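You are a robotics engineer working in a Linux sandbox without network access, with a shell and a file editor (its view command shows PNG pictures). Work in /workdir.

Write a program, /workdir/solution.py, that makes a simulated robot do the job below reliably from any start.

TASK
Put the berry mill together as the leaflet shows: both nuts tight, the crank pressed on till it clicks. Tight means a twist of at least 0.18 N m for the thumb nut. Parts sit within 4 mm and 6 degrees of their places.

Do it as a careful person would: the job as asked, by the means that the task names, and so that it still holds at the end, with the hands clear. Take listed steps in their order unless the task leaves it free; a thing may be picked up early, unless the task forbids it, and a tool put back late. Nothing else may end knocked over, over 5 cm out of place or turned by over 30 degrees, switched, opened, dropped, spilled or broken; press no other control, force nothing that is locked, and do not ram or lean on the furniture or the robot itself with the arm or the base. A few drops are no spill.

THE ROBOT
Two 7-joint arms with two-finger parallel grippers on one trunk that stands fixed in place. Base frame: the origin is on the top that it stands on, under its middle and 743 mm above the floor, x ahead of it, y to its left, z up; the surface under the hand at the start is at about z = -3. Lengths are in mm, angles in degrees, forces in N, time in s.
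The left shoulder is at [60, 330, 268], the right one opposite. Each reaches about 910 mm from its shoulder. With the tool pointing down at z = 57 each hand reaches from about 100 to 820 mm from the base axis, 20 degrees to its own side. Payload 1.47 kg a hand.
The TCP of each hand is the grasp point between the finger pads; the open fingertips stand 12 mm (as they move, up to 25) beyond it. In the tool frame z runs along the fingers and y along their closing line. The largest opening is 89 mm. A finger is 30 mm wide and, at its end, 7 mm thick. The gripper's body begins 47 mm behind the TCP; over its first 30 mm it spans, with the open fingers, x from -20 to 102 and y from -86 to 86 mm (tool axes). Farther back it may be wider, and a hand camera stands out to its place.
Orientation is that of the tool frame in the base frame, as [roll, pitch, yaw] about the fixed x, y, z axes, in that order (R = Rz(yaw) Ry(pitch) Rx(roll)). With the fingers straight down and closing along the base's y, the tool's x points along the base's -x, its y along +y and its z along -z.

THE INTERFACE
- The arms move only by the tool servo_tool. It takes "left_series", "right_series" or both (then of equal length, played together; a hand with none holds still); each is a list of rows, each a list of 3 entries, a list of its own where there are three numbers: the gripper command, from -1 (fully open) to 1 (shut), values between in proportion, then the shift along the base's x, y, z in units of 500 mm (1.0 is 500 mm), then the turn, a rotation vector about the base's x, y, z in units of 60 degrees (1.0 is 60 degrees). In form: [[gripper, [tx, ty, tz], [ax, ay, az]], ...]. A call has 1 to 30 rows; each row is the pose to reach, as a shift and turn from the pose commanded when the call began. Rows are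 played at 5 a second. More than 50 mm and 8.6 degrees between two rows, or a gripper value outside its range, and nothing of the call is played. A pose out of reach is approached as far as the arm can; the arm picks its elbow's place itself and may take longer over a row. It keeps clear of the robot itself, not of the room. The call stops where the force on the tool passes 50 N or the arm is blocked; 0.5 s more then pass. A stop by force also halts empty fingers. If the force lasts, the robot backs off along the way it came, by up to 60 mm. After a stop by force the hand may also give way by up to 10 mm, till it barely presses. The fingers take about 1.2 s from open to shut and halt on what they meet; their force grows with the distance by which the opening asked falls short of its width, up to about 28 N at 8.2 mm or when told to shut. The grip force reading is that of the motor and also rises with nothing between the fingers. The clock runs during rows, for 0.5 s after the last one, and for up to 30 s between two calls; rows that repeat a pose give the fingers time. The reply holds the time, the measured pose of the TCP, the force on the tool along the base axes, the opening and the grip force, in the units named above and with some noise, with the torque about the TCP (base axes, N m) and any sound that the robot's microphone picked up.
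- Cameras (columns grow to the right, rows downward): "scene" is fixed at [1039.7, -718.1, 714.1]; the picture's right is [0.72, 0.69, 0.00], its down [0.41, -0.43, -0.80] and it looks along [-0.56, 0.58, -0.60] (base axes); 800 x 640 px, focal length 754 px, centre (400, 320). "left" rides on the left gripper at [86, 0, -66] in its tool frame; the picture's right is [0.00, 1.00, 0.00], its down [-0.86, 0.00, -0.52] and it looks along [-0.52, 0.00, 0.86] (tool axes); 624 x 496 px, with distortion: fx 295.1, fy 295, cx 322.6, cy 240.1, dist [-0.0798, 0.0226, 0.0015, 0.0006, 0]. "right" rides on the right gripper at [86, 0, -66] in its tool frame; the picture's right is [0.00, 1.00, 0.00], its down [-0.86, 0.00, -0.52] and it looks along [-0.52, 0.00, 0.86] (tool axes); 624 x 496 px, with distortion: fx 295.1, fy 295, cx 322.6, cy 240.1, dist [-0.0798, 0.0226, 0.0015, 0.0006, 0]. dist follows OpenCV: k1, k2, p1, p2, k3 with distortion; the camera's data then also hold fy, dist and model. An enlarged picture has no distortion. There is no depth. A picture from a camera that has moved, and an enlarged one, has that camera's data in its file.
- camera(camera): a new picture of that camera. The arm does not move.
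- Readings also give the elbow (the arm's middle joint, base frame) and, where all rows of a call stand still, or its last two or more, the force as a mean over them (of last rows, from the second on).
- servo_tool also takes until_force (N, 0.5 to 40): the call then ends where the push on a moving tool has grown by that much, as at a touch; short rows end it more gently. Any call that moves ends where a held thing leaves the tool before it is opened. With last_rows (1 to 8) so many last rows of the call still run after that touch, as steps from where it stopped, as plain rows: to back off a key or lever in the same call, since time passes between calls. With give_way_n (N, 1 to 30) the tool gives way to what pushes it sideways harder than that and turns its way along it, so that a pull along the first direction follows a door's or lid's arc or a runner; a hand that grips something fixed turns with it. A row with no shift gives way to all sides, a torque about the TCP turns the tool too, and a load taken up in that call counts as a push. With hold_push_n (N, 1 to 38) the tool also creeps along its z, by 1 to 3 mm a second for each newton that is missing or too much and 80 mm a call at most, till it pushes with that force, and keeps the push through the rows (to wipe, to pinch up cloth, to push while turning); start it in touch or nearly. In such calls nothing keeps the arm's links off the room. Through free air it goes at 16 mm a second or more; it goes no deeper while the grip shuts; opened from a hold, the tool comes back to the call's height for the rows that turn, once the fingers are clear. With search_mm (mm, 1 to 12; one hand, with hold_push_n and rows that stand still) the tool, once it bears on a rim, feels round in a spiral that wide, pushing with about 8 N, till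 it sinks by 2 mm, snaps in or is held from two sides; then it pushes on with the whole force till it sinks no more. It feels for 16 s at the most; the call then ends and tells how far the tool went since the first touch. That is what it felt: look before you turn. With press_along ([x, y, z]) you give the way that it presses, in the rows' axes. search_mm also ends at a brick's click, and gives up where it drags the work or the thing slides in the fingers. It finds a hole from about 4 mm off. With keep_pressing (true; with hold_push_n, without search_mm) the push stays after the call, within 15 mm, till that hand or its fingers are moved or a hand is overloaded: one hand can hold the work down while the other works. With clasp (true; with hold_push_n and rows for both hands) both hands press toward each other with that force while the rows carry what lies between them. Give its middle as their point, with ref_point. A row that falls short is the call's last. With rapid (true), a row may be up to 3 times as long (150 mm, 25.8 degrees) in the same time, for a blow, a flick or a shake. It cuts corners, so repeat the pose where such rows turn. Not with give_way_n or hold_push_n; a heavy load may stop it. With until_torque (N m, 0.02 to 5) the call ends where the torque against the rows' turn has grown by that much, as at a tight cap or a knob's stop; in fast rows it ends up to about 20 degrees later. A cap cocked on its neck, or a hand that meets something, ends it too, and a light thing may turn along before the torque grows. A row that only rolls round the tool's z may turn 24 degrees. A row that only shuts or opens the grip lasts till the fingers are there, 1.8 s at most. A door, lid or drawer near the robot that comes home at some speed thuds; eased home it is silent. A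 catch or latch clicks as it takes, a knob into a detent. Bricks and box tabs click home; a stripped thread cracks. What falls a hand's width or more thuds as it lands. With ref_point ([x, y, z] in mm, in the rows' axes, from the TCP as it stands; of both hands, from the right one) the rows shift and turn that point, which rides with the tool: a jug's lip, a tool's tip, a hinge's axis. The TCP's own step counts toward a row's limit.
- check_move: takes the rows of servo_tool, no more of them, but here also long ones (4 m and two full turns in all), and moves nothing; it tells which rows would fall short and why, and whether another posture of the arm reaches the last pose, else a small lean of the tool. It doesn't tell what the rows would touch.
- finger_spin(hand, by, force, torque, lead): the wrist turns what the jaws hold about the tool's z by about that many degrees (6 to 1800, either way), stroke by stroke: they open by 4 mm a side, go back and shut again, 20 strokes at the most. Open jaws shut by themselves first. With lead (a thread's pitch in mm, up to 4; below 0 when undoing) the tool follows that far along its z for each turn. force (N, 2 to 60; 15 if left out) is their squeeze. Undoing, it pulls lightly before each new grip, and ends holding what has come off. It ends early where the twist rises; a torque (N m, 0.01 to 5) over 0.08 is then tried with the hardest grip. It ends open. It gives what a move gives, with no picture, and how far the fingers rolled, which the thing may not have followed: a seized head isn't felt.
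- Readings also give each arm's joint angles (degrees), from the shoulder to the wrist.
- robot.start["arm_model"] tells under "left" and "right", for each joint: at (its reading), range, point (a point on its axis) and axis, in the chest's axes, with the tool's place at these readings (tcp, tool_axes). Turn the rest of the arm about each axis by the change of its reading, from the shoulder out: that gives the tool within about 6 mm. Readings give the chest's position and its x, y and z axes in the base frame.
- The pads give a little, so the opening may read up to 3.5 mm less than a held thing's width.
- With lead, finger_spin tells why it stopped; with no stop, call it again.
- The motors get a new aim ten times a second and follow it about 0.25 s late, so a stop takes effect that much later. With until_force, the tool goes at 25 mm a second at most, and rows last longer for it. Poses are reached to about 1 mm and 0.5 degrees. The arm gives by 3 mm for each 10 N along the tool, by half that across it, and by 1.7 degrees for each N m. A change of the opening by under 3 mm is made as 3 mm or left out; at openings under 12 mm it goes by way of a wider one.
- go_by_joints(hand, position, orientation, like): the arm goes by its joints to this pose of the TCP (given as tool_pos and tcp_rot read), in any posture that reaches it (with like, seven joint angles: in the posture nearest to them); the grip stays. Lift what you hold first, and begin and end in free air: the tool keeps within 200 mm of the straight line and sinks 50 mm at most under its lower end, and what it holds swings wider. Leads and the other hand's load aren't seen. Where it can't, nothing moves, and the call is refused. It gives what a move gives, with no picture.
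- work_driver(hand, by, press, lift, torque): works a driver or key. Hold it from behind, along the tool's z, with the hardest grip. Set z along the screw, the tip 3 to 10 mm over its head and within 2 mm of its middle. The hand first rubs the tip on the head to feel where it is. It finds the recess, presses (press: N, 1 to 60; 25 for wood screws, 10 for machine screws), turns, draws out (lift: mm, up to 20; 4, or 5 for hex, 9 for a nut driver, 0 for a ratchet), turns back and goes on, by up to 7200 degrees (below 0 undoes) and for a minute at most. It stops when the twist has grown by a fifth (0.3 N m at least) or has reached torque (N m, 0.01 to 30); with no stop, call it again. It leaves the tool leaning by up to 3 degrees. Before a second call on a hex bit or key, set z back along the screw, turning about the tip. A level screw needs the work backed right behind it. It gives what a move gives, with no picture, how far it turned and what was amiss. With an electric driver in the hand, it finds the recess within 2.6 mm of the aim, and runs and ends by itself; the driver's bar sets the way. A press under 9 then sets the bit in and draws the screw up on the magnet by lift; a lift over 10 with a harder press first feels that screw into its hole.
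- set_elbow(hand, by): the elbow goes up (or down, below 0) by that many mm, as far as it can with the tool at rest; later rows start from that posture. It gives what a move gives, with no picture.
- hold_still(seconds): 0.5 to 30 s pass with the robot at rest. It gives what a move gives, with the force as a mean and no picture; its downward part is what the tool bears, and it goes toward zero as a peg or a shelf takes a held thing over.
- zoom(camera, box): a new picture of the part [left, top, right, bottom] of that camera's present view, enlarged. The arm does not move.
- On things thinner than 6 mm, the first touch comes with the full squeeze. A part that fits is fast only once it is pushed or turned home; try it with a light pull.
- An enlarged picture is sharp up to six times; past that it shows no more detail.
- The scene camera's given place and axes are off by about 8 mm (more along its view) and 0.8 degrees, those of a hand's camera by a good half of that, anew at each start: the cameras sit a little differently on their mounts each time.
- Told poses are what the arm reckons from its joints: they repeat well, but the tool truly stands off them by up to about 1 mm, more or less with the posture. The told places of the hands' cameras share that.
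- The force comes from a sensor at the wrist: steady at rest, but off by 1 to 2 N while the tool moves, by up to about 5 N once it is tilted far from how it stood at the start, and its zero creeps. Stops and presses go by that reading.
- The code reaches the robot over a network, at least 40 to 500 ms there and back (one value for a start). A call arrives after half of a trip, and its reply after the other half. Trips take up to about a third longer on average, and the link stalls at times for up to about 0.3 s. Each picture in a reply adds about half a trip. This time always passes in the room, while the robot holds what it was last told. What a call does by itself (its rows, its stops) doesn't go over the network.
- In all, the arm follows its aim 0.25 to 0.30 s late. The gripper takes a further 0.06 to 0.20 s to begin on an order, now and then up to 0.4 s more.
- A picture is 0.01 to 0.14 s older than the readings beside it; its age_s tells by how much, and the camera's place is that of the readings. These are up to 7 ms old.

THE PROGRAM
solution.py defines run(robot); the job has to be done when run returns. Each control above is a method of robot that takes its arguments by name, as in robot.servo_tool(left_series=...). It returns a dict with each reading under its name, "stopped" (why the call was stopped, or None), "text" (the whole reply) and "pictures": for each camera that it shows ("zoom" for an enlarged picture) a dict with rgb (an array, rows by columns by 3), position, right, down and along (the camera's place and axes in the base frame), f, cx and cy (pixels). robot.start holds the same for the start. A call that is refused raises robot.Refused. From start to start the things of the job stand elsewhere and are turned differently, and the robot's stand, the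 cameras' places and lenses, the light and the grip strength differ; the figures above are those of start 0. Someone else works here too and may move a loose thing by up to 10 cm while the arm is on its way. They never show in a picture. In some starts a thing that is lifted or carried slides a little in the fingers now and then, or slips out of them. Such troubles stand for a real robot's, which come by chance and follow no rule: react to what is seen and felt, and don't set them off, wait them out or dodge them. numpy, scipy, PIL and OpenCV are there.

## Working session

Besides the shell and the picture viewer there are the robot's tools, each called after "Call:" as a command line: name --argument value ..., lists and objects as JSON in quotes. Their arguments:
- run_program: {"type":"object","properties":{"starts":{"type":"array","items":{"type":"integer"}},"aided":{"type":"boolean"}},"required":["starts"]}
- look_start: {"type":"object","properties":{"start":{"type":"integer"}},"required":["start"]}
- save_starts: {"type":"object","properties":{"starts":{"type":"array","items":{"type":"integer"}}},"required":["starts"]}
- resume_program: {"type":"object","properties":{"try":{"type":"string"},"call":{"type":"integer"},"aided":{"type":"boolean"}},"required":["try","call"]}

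Start 0 reads:
time_s: 0.0
left_tool_pos: [367.3, 135.2, 367.9]
left_tcp_rot: [180.0, 0.0, -180.0]
left_force: [0.0, 0.0, 0.0]
left_moment: [0.0, 0.0, 0.0]
left_grip_width: 88.9
left_grasp_force: 0.1
left_joint angles: [44.2, -22.0, -9.3, 115.4, -3.5, 86.3, -144.2]
left_elbow: [21.9, 379.1, 559.0]
right_tool_pos: [433.9, -241.3, 330.0]
right_tcp_rot: [180.0, 0.0, 179.9]
right_force: [0.0, 0.0, 0.0]
right_moment: [0.0, 0.0, 0.0]
right_grip_width: 88.9
right_grasp_force: 0.0
right_joint angles: [87.5, -39.1, -53.4, 116.9, -30.4, 89.0, -138.1]
right_elbow: [95.0, -491.9, 515.1]
chest position: [0.0, -0.1, 268.1]
chest axes: [[1.0, -0.0004, 0.0], [0.0004, 1.0, 0.0], [0.0, 0.0, 1.0]]
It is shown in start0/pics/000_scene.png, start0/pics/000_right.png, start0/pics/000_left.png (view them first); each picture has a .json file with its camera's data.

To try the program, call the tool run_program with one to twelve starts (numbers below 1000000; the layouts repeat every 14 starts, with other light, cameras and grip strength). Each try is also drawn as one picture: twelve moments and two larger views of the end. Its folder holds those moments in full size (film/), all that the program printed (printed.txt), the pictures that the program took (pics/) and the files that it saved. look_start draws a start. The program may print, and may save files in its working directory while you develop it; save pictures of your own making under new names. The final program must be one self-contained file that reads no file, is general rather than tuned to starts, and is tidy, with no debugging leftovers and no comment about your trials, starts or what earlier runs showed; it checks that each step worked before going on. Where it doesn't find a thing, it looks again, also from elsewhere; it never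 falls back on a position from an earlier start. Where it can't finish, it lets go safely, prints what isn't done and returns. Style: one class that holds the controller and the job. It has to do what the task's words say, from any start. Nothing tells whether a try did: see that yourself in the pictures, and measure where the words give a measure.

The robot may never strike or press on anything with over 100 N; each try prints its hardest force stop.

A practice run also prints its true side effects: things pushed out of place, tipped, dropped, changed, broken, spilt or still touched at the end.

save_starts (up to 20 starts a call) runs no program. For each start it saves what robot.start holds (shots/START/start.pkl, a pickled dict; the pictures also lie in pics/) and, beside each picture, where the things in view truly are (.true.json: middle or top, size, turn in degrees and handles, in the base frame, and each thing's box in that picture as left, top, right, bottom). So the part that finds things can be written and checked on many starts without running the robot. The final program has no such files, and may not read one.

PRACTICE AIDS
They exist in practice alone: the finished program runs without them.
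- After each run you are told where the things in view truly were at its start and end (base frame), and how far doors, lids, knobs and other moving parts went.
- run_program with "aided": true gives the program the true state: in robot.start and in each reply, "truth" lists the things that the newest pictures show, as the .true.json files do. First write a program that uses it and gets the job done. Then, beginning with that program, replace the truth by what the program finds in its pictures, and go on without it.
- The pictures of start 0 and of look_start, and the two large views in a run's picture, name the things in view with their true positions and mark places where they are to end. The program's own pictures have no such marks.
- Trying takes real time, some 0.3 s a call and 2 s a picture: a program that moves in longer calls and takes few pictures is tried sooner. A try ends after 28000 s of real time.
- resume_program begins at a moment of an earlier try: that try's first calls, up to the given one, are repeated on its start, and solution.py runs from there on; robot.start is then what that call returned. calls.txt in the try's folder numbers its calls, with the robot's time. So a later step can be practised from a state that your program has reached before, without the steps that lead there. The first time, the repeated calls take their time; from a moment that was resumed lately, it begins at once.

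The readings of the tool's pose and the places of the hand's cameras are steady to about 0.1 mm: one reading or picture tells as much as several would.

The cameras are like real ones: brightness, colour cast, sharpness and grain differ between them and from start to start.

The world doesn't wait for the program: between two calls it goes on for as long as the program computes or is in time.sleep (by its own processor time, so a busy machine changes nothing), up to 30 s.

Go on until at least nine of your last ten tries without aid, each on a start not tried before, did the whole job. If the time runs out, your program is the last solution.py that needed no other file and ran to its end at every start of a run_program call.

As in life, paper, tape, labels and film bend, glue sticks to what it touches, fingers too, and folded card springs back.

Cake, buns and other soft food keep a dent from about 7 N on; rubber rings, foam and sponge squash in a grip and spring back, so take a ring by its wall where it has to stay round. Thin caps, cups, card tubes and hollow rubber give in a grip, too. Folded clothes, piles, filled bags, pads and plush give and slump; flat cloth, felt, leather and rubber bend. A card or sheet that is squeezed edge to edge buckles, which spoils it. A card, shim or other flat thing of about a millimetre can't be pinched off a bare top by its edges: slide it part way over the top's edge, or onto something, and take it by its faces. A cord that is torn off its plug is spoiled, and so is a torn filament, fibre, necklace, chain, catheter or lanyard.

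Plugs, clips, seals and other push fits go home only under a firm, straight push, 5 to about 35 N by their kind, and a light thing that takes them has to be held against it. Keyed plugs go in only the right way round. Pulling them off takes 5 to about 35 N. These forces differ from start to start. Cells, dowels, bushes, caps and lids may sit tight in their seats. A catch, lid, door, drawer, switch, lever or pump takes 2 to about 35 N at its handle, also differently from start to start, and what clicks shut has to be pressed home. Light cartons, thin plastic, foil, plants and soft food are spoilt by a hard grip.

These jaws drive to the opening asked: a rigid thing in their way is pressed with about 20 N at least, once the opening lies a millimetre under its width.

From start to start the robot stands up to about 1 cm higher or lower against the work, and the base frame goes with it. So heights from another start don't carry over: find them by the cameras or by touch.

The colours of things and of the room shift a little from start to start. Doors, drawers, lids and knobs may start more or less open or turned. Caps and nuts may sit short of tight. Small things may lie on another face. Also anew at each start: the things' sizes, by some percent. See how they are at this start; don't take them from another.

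```bash
cd /workdir; ls -laR . | head -50; cat start0/pics/*.json; nproc; python3 -V
```

```text
.:
total 16
drwxr-xr-x  4 agent agent 4096 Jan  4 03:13 .
drwxr-xr-x 22 root  root  4096 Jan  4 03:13 ..
drwxr-xr-x  2 agent agent 4096 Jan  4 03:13 pics
drwxr-xr-x  3 agent agent 4096 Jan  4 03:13 start0

./pics:
total 8
drwxr-xr-x 2 agent agent 4096 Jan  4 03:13 .
drwxr-xr-x 4 agent agent 4096 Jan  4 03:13 ..

./start0:
total 12
drwxr-xr-x 3 agent agent 4096 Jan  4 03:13 .
drwxr-xr-x 4 agent agent 4096 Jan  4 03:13 ..
drwxr-xr-x 2 agent agent 4096 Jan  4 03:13 pics

./start0/pics:
total 1496
drwxr-xr-x 2 agent agent   4096 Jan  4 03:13 .
drwxr-xr-x 3 agent agent   4096 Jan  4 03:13 ..
-rw-r--r-- 1 agent agent    269 Jan  1  1970 000_left.json
-rw-r--r-- 1 agent agent 405096 Jan  1  1970 000_left.png
-rw-r--r-- 1 agent agent    269 Jan  1  1970 000_right.json
-rw-r--r-- 1 agent agent 417478 Jan  1  1970 000_right.png
-rw-r--r-- 1 agent agent    194 Jan  1  1970 000_scene.json
-rw-r--r-- 1 agent agent 686261 Jan  1  1970 000_scene.png
{"position": [281.4, 136.3, 433.9], "right": [0.0001, 1.0, 0.001], "down": [0.8553, -0.0006, 0.5182], "along": [0.5182, 0.0009, -0.8553], "f": 295.1, "cx": 322.6, "cy": 240.1, "fy": 295.0, "dist": [-0.0798, 0.0226, 0.0015, 0.0006, 0], "model": "radial", "age_s": 0.113}{"position": [347.4, -240.2, 396.7], "right": [0.0014, 1.0, 0.0019], "down": [0.8551, -0.0022, 0.5185], "along": [0.5185, 0.0009, -0.8551], "f": 295.1, "cx": 322.6, "cy": 240.1, "fy": 295.0, "dist": [-0.0798, 0.0226, 0.0015, 0.0006, 0], "model": "radial", "age_s": 0.1}{"position": [1039.7, -718.1, 714.1], "right": [0.7199, 0.6941, 0.0], "down": [0.4148, -0.4303, -0.8018], "along": [-0.5565, 0.5772, -0.5976], "f": 753.8, "cx": 400.0, "cy": 320.0, "age_s": 0.1}2
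Python 3.13.15
```

View /workdir/start0/pics/000_scene.png

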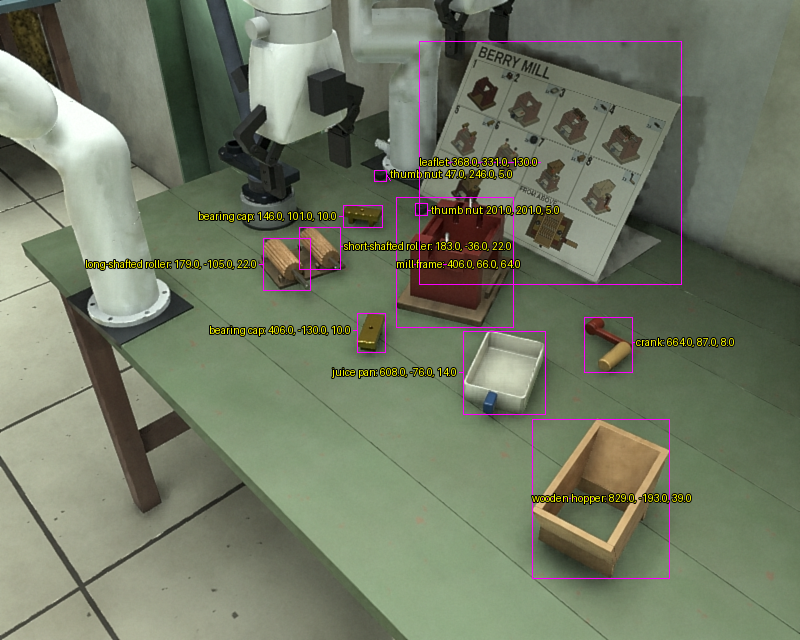

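View /workdir/start0/pics/000_right.png

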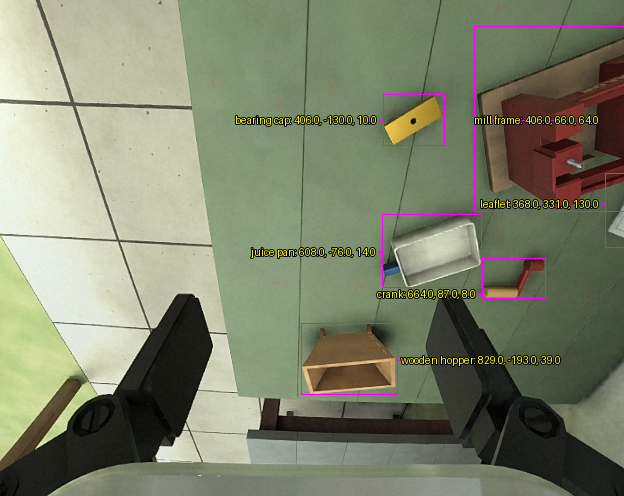

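View /workdir/start0/pics/000_left.png

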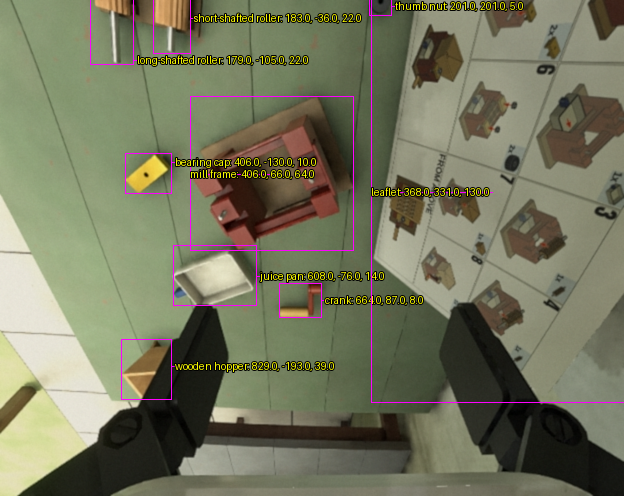

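Call:
save_starts --starts '[0,1,2,3,4,5,6,7,8,9,10,11,12,13]'

```text
shots/0: start.pkl, pics/000_scene.true.json, pics/000_right.true.json, pics/000_left.true.json
shots/1: start.pkl, pics/000_scene.true.json, pics/000_right.true.json, pics/000_left.true.json
shots/2: start.pkl, pics/000_scene.true.json, pics/000_right.true.json, pics/000_left.true.json
shots/3: start.pkl, pics/000_scene.true.json, pics/000_right.true.json, pics/000_left.true.json
shots/4: start.pkl, pics/000_scene.true.json, pics/000_right.true.json, pics/000_left.true.json
shots/5: start.pkl, pics/000_scene.true.json, pics/000_right.true.json, pics/000_left.true.json
shots/6: start.pkl, pics/000_scene.true.json, pics/000_right.true.json, pics/000_left.true.json
shots/7: start.pkl, pics/000_scene.true.json, pics/000_right.true.json, pics/000_left.true.json
shots/8: start.pkl, pics/000_scene.true.json, pics/000_right.true.json, pics/000_left.true.json
shots/9: start.pkl, pics/000_scene.true.json, pics/000_right.true.json, pics/000_left.true.json
shots/10: start.pkl, pics/000_scene.true.json, pics/000_right.true.json, pics/000_left.true.json
shots/11: start.pkl, pics/000_scene.true.json, pics/000_right.true.json, pics/000_left.true.json
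shots/12: start.pkl, pics/000_scene.true.json, pics/000_right.true.json, pics/000_left.true.json
shots/13: start.pkl, pics/000_scene.true.json, pics/000_right.true.json, pics/000_left.true.json
```

```bash
cd /workdir; cat > solution.py <<'E'
import pickle
def run(robot):
    print({k:v for k,v in robot.start.items() if k!='pictures'})
    for box in ([420,30,690,290],[460,40,570,140],[550,70,690,180],[430,100,540,210],[520,140,660,260],[490,180,610,280],[385,190,525,330],[250,190,400,300],[450,310,650,420],[520,410,690,590]):
        r=robot.zoom(camera='scene',box=box)
        print(r['text'])
E
```

```text
(no output)
```

Call:
run_program --starts '[0]' --aided true

```text
start 0: the program ran to its end; ended at 3 s after 10 calls; force stops 0; side effects: none; picture: runs/002_start0/film.png
truly, at the start (base frame, mm): mill frame middle [406.0, 66.0, 64.0], turned -68.0 degrees; juice pan middle [608.0, -76.0, 14.0], turned 23.0 degrees; long-shafted roller middle [179.0, -105.0, 22.0], turned -105.0 degrees; short-shafted roller middle [183.0, -36.0, 22.0], turned -105.0 degrees; bearing cap middle [406.0, -130.0, 10.0], turned 32.0 degrees; bearing cap middle [146.0, 101.0, 10.0], turned -63.0 degrees; wooden hopper middle [829.0, -193.0, 39.0], turned -172.0 degrees; thumb nut middle [47.0, 246.0, 5.0], turned -119.0 degrees; thumb nut middle [201.0, 201.0, 5.0], turned 113.0 degrees; crank middle [664.0, 87.0, 8.0], turned -1.0 degrees; leaflet middle [368.0, 331.0, 130.0], turned -4.0 degrees
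truly, at the end (base frame, mm): mill frame middle [406.0, 66.0, 64.0], turned -68.0 degrees; juice pan middle [608.0, -76.0, 14.0], turned 23.0 degrees; long-shafted roller middle [179.0, -105.0, 22.0], turned -105.0 degrees; short-shafted roller middle [183.0, -36.0, 22.0], turned -105.0 degrees; bearing cap middle [406.0, -130.0, 10.0], turned 32.0 degrees; bearing cap middle [146.0, 101.0, 10.0], turned -63.0 degrees; wooden hopper middle [829.0, -193.0, 39.0], turned -172.0 degrees; thumb nut middle [47.0, 246.0, 5.0], turned -119.0 degrees; thumb nut middle [201.0, 201.0, 5.0], turned 113.0 degrees; crank middle [664.0, 87.0, 8.0], turned -1.0 degrees; leaflet middle [368.0, 331.0, 130.0], turned -4.0 degrees
0, 'foot_top_z': [-3.0, 82.0]}, {'name': 'thumb nut', 'centre': [47.0, 246.0, 5.0], 'size': [24.0, 24.0, 15.0], 'yaw': -119.0, 'tilt': 0, 'foot_top_z': [-3.0, 12.0]}, {'name': 'thumb nut', 'centre': [201.0, 201.0, 5.0], 'size': [24.0, 24.0, 15.0], 'yaw': 113.0, 'tilt': 0, 'foot_top_z': [-3.0, 12.0]}, {'name': 'crank', 'centre': [664.0, 87.0, 8.0], 'size': [81.0, 21.0, 81.0], 'yaw': -1.0, 'tilt': 90, 'foot_top_z': [-3.0, 18.0]}, {'name': 'leaflet', 'centre': [368.0, 331.0, 130.0], 'size': [420.0, 193.0, 265.0], 'yaw': -4.0, 'tilt': 0, 'foot_top_z': [-3.0, 263.0]}], 'arm_model': {'left': {'at': [44.24, -22.0, -9.32, 115.38, -3.48, 86.34, -144.2], 'range': [[-175.0, 175.0], [-116.0, 118.0], [-175.0, 175.0], [-3.0, 181.0], [-175.0, 175.0], [-95.0, 178.0], [-175.0, 175.0]], 'point': [[60.0, 330.0, 0.0], [60.0, 330.0, 0.0], [-18.6, 406.6, 271.7], [21.7, 379.1, 291.1], [305.6, 180.1, 346.6], [305.6, 180.1, 346.6], [367.3, 135.6, 249.6]], 'axis': [[0.0, 0.0, -1.0], [0.6977, 0.7164, 0.0], [0.2683, -0.2613, -0.9272], [0.5809, 0.8117, -0.0607], [-0.8093, 0.5839, 0.0634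], [0.5851, 0.811, -0.0001], [-0.0003, 0.0004, 1.0]], 'slides': [False, False, False, False, False, False, False], 'tcp': [367.4, 135.5, 99.8], 'tool_axes': [[-1.0, 0.0002, -0.0003], [0.0002, 1.0, -0.0004], [0.0003, -0.0004, -1.0]]}, 'right': {'at': [87.53, -39.06, -53.35, 116.91, -30.36, 89.04, -138.08], 'range': [[-175.0, 175.0], [-116.0, 118.0], [-175.0, 175.0], [-3.0, 181.0], [-175.0, 175.0], [-95.0, 178.0], [-175.0, 175.0]], 'point': [[60.0, -330.0, 0.0], [60.0, -330.0, 0.0], [52.0, -514.5, 227.6], [95.2, -492.0, 247.3], [377.2, -292.0, 308.7], [377.2, -292.0, 308.7], [433.9, -241.2, 211.7]], 'axis': [[0.0, 0.0, 1.0], [-0.9991, 0.0431, 0.0], [-0.0271, -0.6295, 0.7765], [-0.5695, 0.6481, 0.5056], [0.7449, 0.667, -0.016], [-0.6671, 0.745, 0.0002], [0.0005, 0.0007, -1.0]], 'slides': [False, False, False, False, False, False, False], 'tcp': [434.0, -241.1, 61.9], 'tool_axes': [[-1.0, 0.0014, -0.0005], [0.0014, 1.0, 0.0007], [0.0005, 0.0007, -1.0]]}}}
2.46 times; it has an f, cx and cy of its own
6.40 times; it has an f, cx and cy of its own
5.71 times; it has an f, cx and cy of its own
5.82 times; it has an f, cx and cy of its own
5.33 times; it has an f, cx and cy of its own
6.40 times; it has an f, cx and cy of its own
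4.57 times; it has an f, cx and cy of its own
5.33 times; it has an f, cx and cy of its own
4.00 times; it has an f, cx and cy of its own
3.56 times; it has an f, cx and cy of its own
```

```bash
cd /workdir; ls -R runs | head -80; cat runs/002_start0/printed.txt | head -c 3500; echo; cat shots/0/pics/000_scene.true.json
```

```text
runs:
002_start0

runs/002_start0:
calls.txt
film
film.png
pics
printed.txt
solution.py

runs/002_start0/film:
00_0s.png
01_0s.png
02_0s.png
03_0s.png
04_0s.png
05_0s.png
06_3s.png
07_3s.png
08_3s.png
09_3s.png
10_3s.png
11_3s.png

runs/002_start0/pics:
000_left.json
000_left.png
000_right.json
000_right.png
000_scene.json
000_scene.png
001_zoom.json
001_zoom.png
002_zoom.json
002_zoom.png
003_zoom.json
003_zoom.png
004_zoom.json
004_zoom.png
005_zoom.json
005_zoom.png
006_zoom.json
006_zoom.png
007_zoom.json
007_zoom.png
008_zoom.json
008_zoom.png
009_zoom.json
009_zoom.png
010_zoom.json
010_zoom.png
{'stopped': None, 'text': 'time_s: 0.0\nleft_tool_pos: [367.3, 135.2, 367.9]\nleft_tcp_rot: [180.0, 0.0, -180.0]\nleft_force: [0.0, 0.0, 0.0]\nleft_moment: [0.0, 0.0, 0.0]\nleft_grip_width: 88.9\nleft_grasp_force: 0.1\nleft_joint angles: [44.2, -22.0, -9.3, 115.4, -3.5, 86.3, -144.2]\nleft_elbow: [21.9, 379.1, 559.0]\nright_tool_pos: [433.9, -241.3, 330.0]\nright_tcp_rot: [180.0, 0.0, 179.9]\nright_force: [0.0, 0.0, 0.0]\nright_moment: [0.0, 0.0, 0.0]\nright_grip_width: 88.9\nright_grasp_force: 0.0\nright_joint angles: [87.5, -39.1, -53.4, 116.9, -30.4, 89.0, -138.1]\nright_elbow: [95.0, -491.9, 515.1]\nchest position: [0.0, -0.1, 268.1]\nchest axes: [[1.0, -0.0004, 0.0], [0.0004, 1.0, 0.0], [0.0, 0.0, 1.0]]', 'time_s': 0.0, 'left_tool_pos': [367.3, 135.2, 367.9], 'left_tcp_rot': [180.0, 0.0, -180.0], 'left_force': [0.0, 0.0, 0.0], 'left_moment':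 [0.0, 0.0, 0.0], 'left_grip_width': 88.9, 'left_grasp_force': 0.1, 'left_joint angles': [44.2, -22.0, -9.3, 115.4, -3.5, 86.3, -144.2], 'left_elbow': [21.9, 379.1, 559.0], 'right_tool_pos': [433.9, -241.3, 330.0], 'right_tcp_rot': [180.0, 0.0, 179.9], 'right_force': [0.0, 0.0, 0.0], 'right_moment': [0.0, 0.0, 0.0], 'right_grip_width': 88.9, 'right_grasp_force': 0.0, 'right_joint angles': [87.5, -39.1, -53.4, 116.9, -30.4, 89.0, -138.1], 'right_elbow': [95.0, -491.9, 515.1], 'chest position': [0.0, -0.1, 268.1], 'chest axes': [[1.0, -0.0004, 0.0], [0.0004, 1.0, 0.0], [0.0, 0.0, 1.0]], 'truth': [{'name': 'mill frame', 'centre': [406.0, 66.0, 64.0], 'size': [188.0, 141.0, 133.0], 'yaw': -68.0, 'tilt': 0, 'foot_top_z': [-3.0, 131.0]}, {'name': 'juice pan', 'centre': [608.0, -76.0, 14.0], 'size': [85.0, 147.0, 33.0], 'yaw': 23.0, 'tilt': 0, 'foot_top_z': [-3.0, 30.0]}, {'name': 'long-shafted roller', 'centre': [179.0, -105.0, 22.0], 'size': [36.0, 36.0, 167.0], 'yaw': -105.0, 'tilt': 90, 'foot_top_z': [3.0, 42.0]}, {'name': 'short-shafted roller', 'centre': [183.0, -36.0, 22.0], 'size': [36.0, 36.0, 139.0], 'yaw': -105.0, 'tilt': 90, 'foot_top_z': [3.0, 42.0]}, {'name': 'bearing cap', 'centre': [406.0, -130.0, 10.0], 'size': [26.0, 68.0, 26.0], 'yaw': 32.0, 'tilt': 0, 'foot_top_z': [-3.0, 23.0]}, {'name': 'bearing cap', 'centre': [146.0, 101.0, 10.0], 'size': [26.0, 68.0, 26.0], 'yaw': -63.0, 'tilt': 0, 'foot_top_z': [-3.0, 23.0]}, {'name': 'wooden hopper', 'centre': [829.0, -193.0, 39.0], 'size': [86.0, 162.0, 85.0], 'yaw': -172.0, 'tilt': 0, 'foot_top_z': [-3.0, 82.0]}, {'name': 'thumb nut', 'centre': [47.0, 246.0, 5.0], 'size': [24.0, 24.0, 15.0], 'yaw': -119.0, 'tilt': 0, 'foot_top_z': [-3.0, 12.0]}, {'name': 'thumb nut', 'centre': [201.0, 201.0, 5.0], 'size': [24.0, 24.0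, 15.0], 'yaw': 113.0, 'tilt': 0, 'foot_top_z': [-3.0, 12.0]}, {'name': 'crank', 'centre': [664.0, 87.0, 8.0], 'size': [81.0, 21.0, 81.0], 'yaw': -1.0, 'tilt': 90, 'foot_top_z': [-3.0, 18.0]}, {'name': 'leaflet', 'centre': [368.0, 331.0, 130.0], 'size': [420.0, 193.0, 265.0], 'yaw': -4.0, 'tilt': 0, 'foot_top_z': [-3.0, 263.0]}], 'arm_model': {'left': {'at': [44.24, -22.0, -9.32, 115.38, -3.48, 86.34, -144.2], 'range': [[-175.0, 175.0], [-116.0, 118.0], [-175.0, 175.0], [-3.0, 181.0], [-175.0, 175.0], [-95.0, 178.0], [-175.0, 175.0]], 'point': [[60.0, 330.0, 0.0], [60.0, 330.0, 0.0], [-18.6, 406.6, 271.7], [21.7, 379.1, 291.1], [305.6, 180.1, 346.6], [305.6, 180.1, 346.6], [367.3, 135.6, 249.6]], 'axis': [[0.0, 0.0, -1.0], [0.6977, 0.7164, 0.0], [0.2683, -0.2613, -0.9272], [0.5809, 0.8117, -0.0607], [-0.8093, 0.5839, 0.0634], [0
{"time_s": 0.0, "things": [{"name": "mill frame", "centre": [406.0, 66.0, 64.0], "size": [188.0, 141.0, 133.0], "yaw": -68.0, "tilt": 0, "foot_top_z": [-3.0, 131.0], "box": [396, 197, 513, 327]}, {"name": "juice pan", "centre": [608.0, -76.0, 14.0], "size": [85.0, 147.0, 33.0], "yaw": 23.0, "tilt": 0, "foot_top_z": [-3.0, 30.0], "box": [463, 331, 545, 414]}, {"name": "long-shafted roller", "centre": [179.0, -105.0, 22.0], "size": [36.0, 36.0, 167.0], "yaw": -105.0, "tilt": 90, "foot_top_z": [3.0, 42.0], "box": [263, 238, 310, 290]}, {"name": "short-shafted roller", "centre": [183.0, -36.0, 22.0], "size": [36.0, 36.0, 139.0], "yaw": -105.0, "tilt": 90, "foot_top_z": [3.0, 42.0], "box": [299, 227, 340, 269]}, {"name": "bearing cap", "centre": [406.0, -130.0, 10.0], "size": [26.0, 68.0, 26.0], "yaw": 32.0, "tilt": 0, "foot_top_z": [-3.0, 23.0], "box": [357, 313, 385, 352]}, {"name": "bearing cap", "centre": [146.0, 101.0, 10.0], "size": [26.0, 68.0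, 26.0], "yaw": -63.0, "tilt": 0, "foot_top_z": [-3.0, 23.0], "box": [343, 205, 382, 227]}, {"name": "wooden hopper", "centre": [829.0, -193.0, 39.0], "size": [86.0, 162.0, 85.0], "yaw": -172.0, "tilt": 0, "foot_top_z": [-3.0, 82.0], "box": [532, 419, 669, 578]}, {"name": "thumb nut", "centre": [47.0, 246.0, 5.0], "size": [24.0, 24.0, 15.0], "yaw": -119.0, "tilt": 0, "foot_top_z": [-3.0, 12.0], "box": [374, 170, 386, 181]}, {"name": "thumb nut", "centre": [201.0, 201.0, 5.0], "size": [24.0, 24.0, 15.0], "yaw": 113.0, "tilt": 0, "foot_top_z": [-3.0, 12.0], "box": [415, 203, 427, 215]}, {"name": "crank", "centre": [664.0, 87.0, 8.0], "size": [81.0, 21.0, 81.0], "yaw": -1.0, "tilt": 90, "foot_top_z": [-3.0, 18.0], "box": [584, 317, 632, 372]}, {"name": "leaflet", "centre": [368.0, 331.0, 130.0], "size": [420.0, 193.0, 265.0], "yaw": -4.0, "tilt": 0, "foot_top_z": [-3.0, 263.0], "box": [419, 41, 681, 284]}]}
```

View /workdir/runs/002_start0/pics/001_zoom.png

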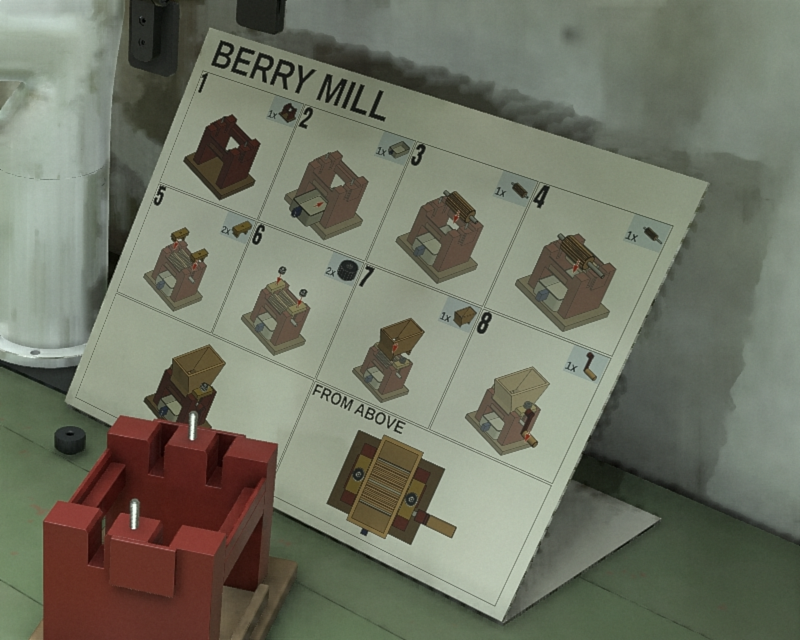

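View /workdir/runs/002_start0/pics/007_zoom.png

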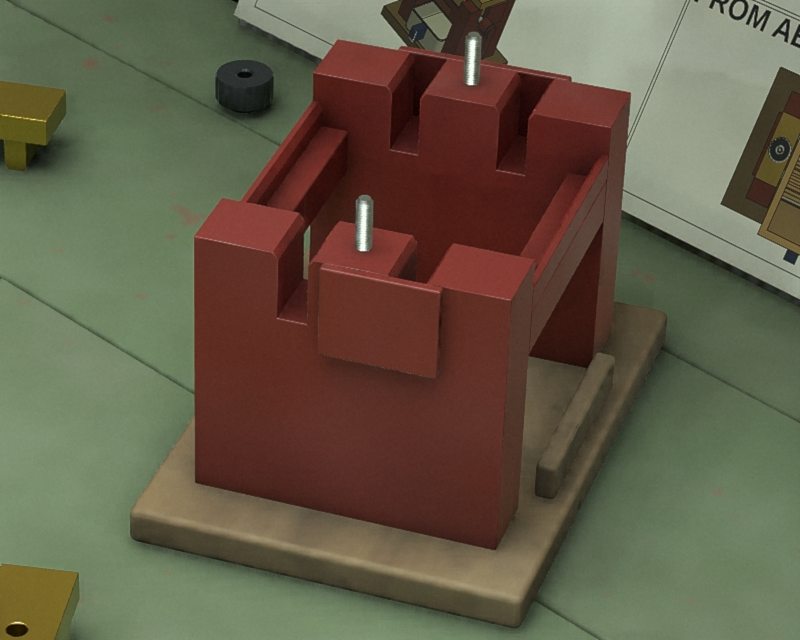

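```bash
cd /workdir; cat > show.py <<'E'
import json,sys,pickle
for s in range(14):
    d={}
    st=pickle.load(open(f'shots/{s}/start.pkl','rb'))
    for c in ['scene','left','right']:
        for t in json.load(open(f'shots/{s}/pics/000_{c}.true.json'))['things']:
            d.setdefault((t['name'],tuple(t['centre'])),t)
    print('---',s,st['left_tool_pos'],st['right_tool_pos'],st['pictures']['scene']['position'])
    for k,t in d.items(): print('  ',t['name'][:12].ljust(12),[int(x) for x in t['centre']],[int(x) for x in t['size']],int(t['yaw']),t['tilt'],t['foot_top_z'][0])
E
python3 show.py
```

```text
--- 0 [367.3, 135.2, 367.9] [433.9, -241.3, 330.0] [1039.7 -718.1  714.1]
   mill frame   [406, 66, 64] [188, 141, 133] -68 0 -3.0
   juice pan    [608, -76, 14] [85, 147, 33] 23 0 -3.0
   long-shafted [179, -105, 22] [36, 36, 167] -105 90 3.0
   short-shafte [183, -36, 22] [36, 36, 139] -105 90 3.0
   bearing cap  [406, -130, 10] [26, 68, 26] 32 0 -3.0
   bearing cap  [146, 101, 10] [26, 68, 26] -63 0 -3.0
   wooden hoppe [829, -193, 39] [86, 162, 85] -172 0 -3.0
   thumb nut    [47, 246, 5] [24, 24, 15] -119 0 -3.0
   thumb nut    [201, 201, 5] [24, 24, 15] 113 0 -3.0
   crank        [664, 87, 8] [81, 21, 81] -1 90 -3.0
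   leaflet      [368, 331, 130] [420, 193, 265] -4 0 -3.0
--- 1 [370.4, 415.5, 312.6] [391.4, 30.1, 334.6] [-40.7 793.5 791.9]
   mill frame   [244, 314, 67] [190, 143, 135] -94 0 -1.0
   juice pan    [155, 69, 16] [86, 149, 33] -151 0 -1.0
   long-shafted [355, 517, 25] [36, 36, 169] -163 90 5.0
   short-shafte [417, 551, 25] [36, 36, 141] -163 90 5.0
   bearing cap  [401, 161, 13] [27, 68, 26] 166 0 -1.0
   bearing cap  [106, 477, 13] [27, 68, 26] 139 0 -1.0
   wooden hoppe [286, -164, 42] [87, 164, 86] 142 0 -1.0
   thumb nut    [515, 546, 7] [25, 25, 15] -178 0 -1.0
   thumb nut    [399, 259, 7] [25, 25, 15] 128 0 -1.0
   crank        [546, 14, 10] [82, 21, 82] -108 90 -1.0
   roller cradl [382, 540, 9] [95, 124, 19] -73 0 -1.0
   leaflet      [636, 297, 125] [398, 183, 252] -89 0 -1.0
--- 2 [382.7, 81.7, 289.5] [439.9, -329.7, 292.1] [1037.8  316.4  805. ]
   mill frame   [482, -92, 63] [199, 149, 141] 94 0 -7.0
   juice pan    [342, 125, 10] [89, 156, 35] -15 0 -7.0
   long-shafted [755, 60, 19] [38, 38, 177] 53 90 -1.0
   short-shafte [723, -6, 19] [38, 38, 147] 53 90 -1.0
   bearing cap  [668, -223, 6] [28, 72, 27] 8 0 -7.0
   bearing cap  [749, -132, 6] [28, 72, 27] 136 0 -7.0
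   wooden hoppe [136, 7, 37] [91, 171, 89] 175 0 -7.0
   thumb nut    [649, -309, 1] [26, 26, 16] 115 0 -7.0
   thumb nut    [676, -134, 1] [26, 26, 16] 77 0 -7.0
   crank        [270, -92, 4] [85, 22, 85] 169 90 -7.0
   leaflet      [535, -443, 118] [396, 182, 250] 175 0 -7.0
--- 3 [454.1, 380.0, 315.4] [317.1, -49.7, 370.5] [413.3 875.6 817.4]
   mill frame   [427, 68, 59] [189, 142, 135] 50 0 -8.0
   juice pan    [138, 161, 9] [85, 149, 33] 24 0 -8.0
   long-shafted [545, 431, 18] [36, 36, 169] 154 90 -2.0
   short-shafte [612, 414, 18] [36, 36, 140] 154 90 -2.0
   bearing cap  [553, 212, 5] [27, 68, 26] 30 0 -8.0
   bearing cap  [313, 350, 5] [27, 68, 26] -37 0 -8.0
   wooden hoppe [95, -130, 35] [87, 163, 85] -169 0 -8.0
   thumb nut    [571, 563, 0] [25, 25, 15] -45 0 -8.0
   thumb nut    [689, 211, 0] [25, 25, 15] -51 0 -8.0
   crank        [229, -34, 3] [81, 21, 81] -125 90 -8.0
   roller cradl [580, 430, 2] [95, 123, 19] -116 0 -8.0
--- 4 [462.4, 16.4, 282.3] [476.2, -449.2, 280.7] [-384.9  -80.4  782.6]
   mill frame   [390, -177, 69] [196, 147, 139] 30 0 -1.0
   juice pan    [418, -416, 16] [88, 154, 34] -27 0 -1.0
   long-shafted [140, -88, 25] [37, 37, 175] -114 90 5.0
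   short-shafte [155, -17, 25] [37, 37, 145] -114 90 5.0
   bearing cap  [317, 168, 13] [27, 71, 27] -113 0 -1.0
   bearing cap  [271, -2, 13] [27, 71, 27] 38 0 -1.0
   wooden hoppe [565, -656, 43] [90, 169, 88] -133 0 -1.0
   thumb nut    [292, 54, 7] [26, 26, 16] -59 0 -1.0
   thumb nut    [218, 144, 7] [26, 26, 16] -16 0 -1.0
   crank        [511, -287, 10] [84, 22, 84] -54 90 -1.0
   leaflet      [648, -6, 129] [412, 189, 260] -45 0 -1.0
   roller cradl [140, -51, 9] [98, 128, 20] -24 0 -1.0
--- 5 [359.4, 154.9, 322.6] [362.1, -149.7, 315.0] [1386.5 -499.5 1124.4]
   mill frame   [481, 83, 67] [199, 149, 141] -165 0 -3.0
   juice pan    [638, -198, 14] [90, 156, 35] 61 0 -3.0
   long-shafted [237, -124, 23] [38, 38, 177] -78 90 3.0
   short-shafte [207, -57, 23] [38, 38, 147] -78 90 3.0
   bearing cap  [474, -147, 10] [28, 72, 27] -91 0 -3.0
   bearing cap  [211, 90, 10] [28, 72, 27] 61 0 -3.0
   wooden hoppe [900, 121, 41] [92, 171, 90] -137 0 -3.0
   thumb nut    [424, 221, 5] [26, 26, 16] -57 0 -3.0
   thumb nut    [280, 162, 5] [26, 26, 16] 53 0 -3.0
   crank        [695, 223, 8] [86, 22, 86] 5 90 -3.0
   leaflet      [411, 362, 134] [435, 199, 275] 2 0 -3.0
   roller cradl [215, -94, 7] [100, 129, 20] 12 0 -3.0
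--- 6 [186.7, 709.3, 278.0] [463.2, 9.8, 299.1] [-100.2 -281.4  987.8]
   mill frame   [319, 249, 61] [197, 148, 140] 177 0 -9.0
   juice pan    [176, -64, 8] [89, 155, 34] -81 0 -9.0
   long-shafted [215, 503, 17] [37, 37, 175] 167 90 -3.0
   short-shafte [288, 501, 17] [37, 37, 146] 167 90 -3.0
   bearing cap  [552, 439, 4] [28, 71, 27] -122 0 -9.0
   bearing cap  [101, 147, 4] [28, 71, 27] -169 0 -9.0
   wooden hoppe [427, -263, 35] [91, 169, 89] 88 0 -9.0
   thumb nut    [312, 390, -1] [26, 26, 16] -174 0 -9.0
   thumb nut    [410, 447, -1] [26, 26, 16] 15 0 -9.0
   crank        [383, -45, 1] [85, 22, 85] -59 90 -9.0
   leaflet      [568, 132, 131] [445, 204, 281] -87 0 -9.0
   roller cradl [251, 509, 0] [99, 128, 20] -103 0 -9.0
--- 7 [377.5, 368.9, 327.7] [462.5, 18.0, 339.1] [782.2 830.6 680.4]
   mill frame   [404, 14, 68] [196, 147, 139] 46 0 -2.0
   juice pan    [272, 144, 15] [88, 153, 34] 46 0 -2.0
   long-shafted [508, 390, 25] [37, 37, 174] 130 90 4.0
   short-shafte [564, 345, 25] [37, 37, 145] 130 90 4.0
   bearing cap  [347, 199, 12] [27, 70, 27] 49 0 -2.0
   bearing cap  [292, 366, 12] [27, 70, 27] 59 0 -2.0
   wooden hoppe [139, -83, 42] [90, 168, 88] -51 0 -2.0
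   thumb nut    [519, 106, 6] [25, 25, 16] -15 0 -2.0
   thumb nut    [682, 445, 6] [25, 25, 16] 26 0 -2.0
   crank        [273, -129, 9] [84, 22, 84] -141 90 -2.0
   leaflet      [593, -99, 135] [433, 199, 274] -137 0 -2.0
   roller cradl [540, 373, 8] [98, 127, 20] -140 0 -2.0
--- 8 [461.5, 30.5, 288.6] [417.1, -333.7, 298.2] [1132.8 -472.6  877.5]
   mill frame   [491, -247, 66] [189, 142, 134] 8 0 -1.0
   juice pan    [603, -43, 15] [85, 149, 33] 129 0 -1.0
   long-shafted [277, -122, 24] [36, 36, 168] -84 90 4.0
   short-shafte [255, -56, 24] [36, 36, 140] -84 90 4.0
   bearing cap  [412, -42, 12] [27, 68, 26] -56 0 -1.0
   bearing cap  [189, 75, 12] [27, 68, 26] 18 0 -1.0
   wooden hoppe [912, -210, 41] [87, 163, 85] -112 0 -1.0
   thumb nut    [329, -276, 6] [25, 25, 15] -137 0 -1.0
   thumb nut    [540, 95, 6] [25, 25, 15] 21 0 -1.0
   crank        [851, -69, 9] [81, 21, 81] -6 90 -1.0
   leaflet      [613, 232, 127] [407, 187, 257] -7 0 -1.0
   roller cradl [259, -91, 8] [95, 123, 19] 6 0 -1.0
--- 9 [462.7, 0.0, 372.9] [365.6, -283.9, 355.3] [-301.8 -494.1  909.7]
   mill frame   [157, -66, 65] [190, 142, 135] -108 0 -2.0
   juice pan    [372, -201, 15] [85, 149, 33] 122 0 -2.0
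   long-shafted [189, 137, 24] [36, 36, 169] -164 90 4.0
   short-shafte [251, 169, 24] [36, 36, 140] -164 90 4.0
   bearing cap  [337, 155, 11] [27, 68, 26] -19 0 -2.0
   bearing cap  [429, 63, 11] [27, 68, 26] -158 0 -2.0
   wooden hoppe [189, -540, 41] [87, 163, 85] 178 0 -2.0
   thumb nut    [489, -35, 6] [25, 25, 15] 18 0 -2.0
   thumb nut    [270, -113, 6] [25, 25, 15] 98 0 -2.0
   crank        [256, -379, 9] [82, 21, 82] -74 90 -2.0
   leaflet      [620, -234, 131] [421, 193, 266] -107 0 -2.0
--- 10 [186.0, 710.1, 374.2] [387.2, 58.0, 301.1] [  74.1  144.9 1247. ]
   mill frame   [149, 70, 62] [185, 139, 131] 106 0 -3.0
   juice pan    [369, -387, 13] [83, 145, 32] -92 0 -3.0
   long-shafted [198, 307, 21] [35, 35, 164] -163 90 2.0
   short-shafte [258, 341, 21] [35, 35, 137] -163 90 2.0
   bearing cap  [379, 247, 9] [26, 67, 25] -2 0 -3.0
   bearing cap  [448, 198, 9] [26, 67, 25] -134 0 -3.0
   wooden hoppe [474, 23, 38] [85, 159, 83] -51 0 -3.0
   thumb nut    [524, 258, 4] [24, 24, 15] -58 0 -3.0
   thumb nut    [379, 579, 4] [24, 24, 15] 138 0 -3.0
   crank        [402, -217, 7] [79, 20, 79] -107 90 -3.0
   leaflet      [682, 114, 124] [405, 186, 256] -83 0 -3.0
   roller cradl [224, 330, 6] [92, 120, 18] -73 0 -3.0
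--- 11 [318.6, 36.2, 382.9] [321.6, -224.1, 381.8] [ 1280.8 -1193.8  1217.3]
   mill frame   [522, -68, 65] [185, 139, 132] 170 0 0.0
   juice pan    [556, -291, 16] [83, 145, 32] 22 0 0.0
   long-shafted [220, -71, 25] [35, 35, 165] -101 90 5.0
   short-shafte [219, -3, 25] [35, 35, 137] -101 90 5.0
   bearing cap  [129, 129, 12] [26, 67, 25] 151 0 0.0
   bearing cap  [260, 133, 12] [26, 67, 25] 110 0 0.0
   wooden hoppe [845, -253, 41] [85, 159, 83] 143 0 0.0
   thumb nut    [506, 92, 7] [24, 24, 15] -141 0 0.0
   thumb nut    [310, -235, 7] [24, 24, 15] -121 0 0.0
   crank        [730, -113, 10] [80, 20, 80] 17 90 0.0
   roller cradl [213, -38, 9] [93, 120, 19] -11 0 0.0
   leaflet      [536, 246, 130] [413, 190, 261] -21 0 0.0
--- 12 [388.9, -42.8, 300.7] [415.7, -437.4, 320.2] [-539.5 -326.7 1204.2]
   mill frame   [355, -199, 62] [190, 142, 135] -85 0 -5.0
   juice pan    [469, -398, 12] [85, 149, 33] -15 0 -5.0
   long-shafted [122, -81, 21] [36, 36, 169] -158 90 1.0
   short-shafte [180, -41, 21] [36, 36, 140] -158 90 1.0
   bearing cap  [23, 148, 8] [27, 68, 26] -62 0 -5.0
   bearing cap  [320, 16, 8] [27, 68, 26] -128 0 -5.0
   wooden hoppe [604, -566, 38] [87, 163, 85] -135 0 -5.0
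   thumb nut    [276, 97, 3] [25, 25, 15] -115 0 -5.0
   thumb nut    [363, 49, 3] [25, 25, 15] 78 0 -5.0
   crank        [693, -88, 5] [82, 21, 82] -60 90 -5.0
   leaflet      [505, 165, 128] [420, 193, 265] -39 0 -5.0
   roller cradl [147, -55, 5] [95, 123, 19] -68 0 -5.0
--- 13 [454.2, 87.7, 272.2] [521.3, -359.1, 275.0] [-321.6 -212.9  724.9]
   mill frame   [502, -193, 62] [200, 150, 142] 142 0 -9.0
   juice pan    [733, -144, 9] [90, 157, 35] -28 0 -9.0
   long-shafted [174, -41, 18] [38, 38, 178] -134 90 -3.0
   short-shafte [213, 22, 18] [38, 38, 148] -134 90 -3.0
   bearing cap  [444, 21, 5] [28, 72, 27] -66 0 -9.0
   bearing cap  [132, 190, 5] [28, 72, 27] 105 0 -9.0
   wooden hoppe [913, -158, 36] [92, 172, 90] -163 0 -9.0
   thumb nut    [592, 73, -1] [26, 26, 16] -53 0 -9.0
   thumb nut    [366, 7, -1] [26, 26, 16] 44 0 -9.0
   crank        [722, 21, 2] [86, 22, 86] 1 90 -9.0
   leaflet      [559, 248, 120] [408, 187, 258] -18 0 -9.0
   roller cradl [187, -6, 1] [100, 130, 20] -44 0 -9.0
```

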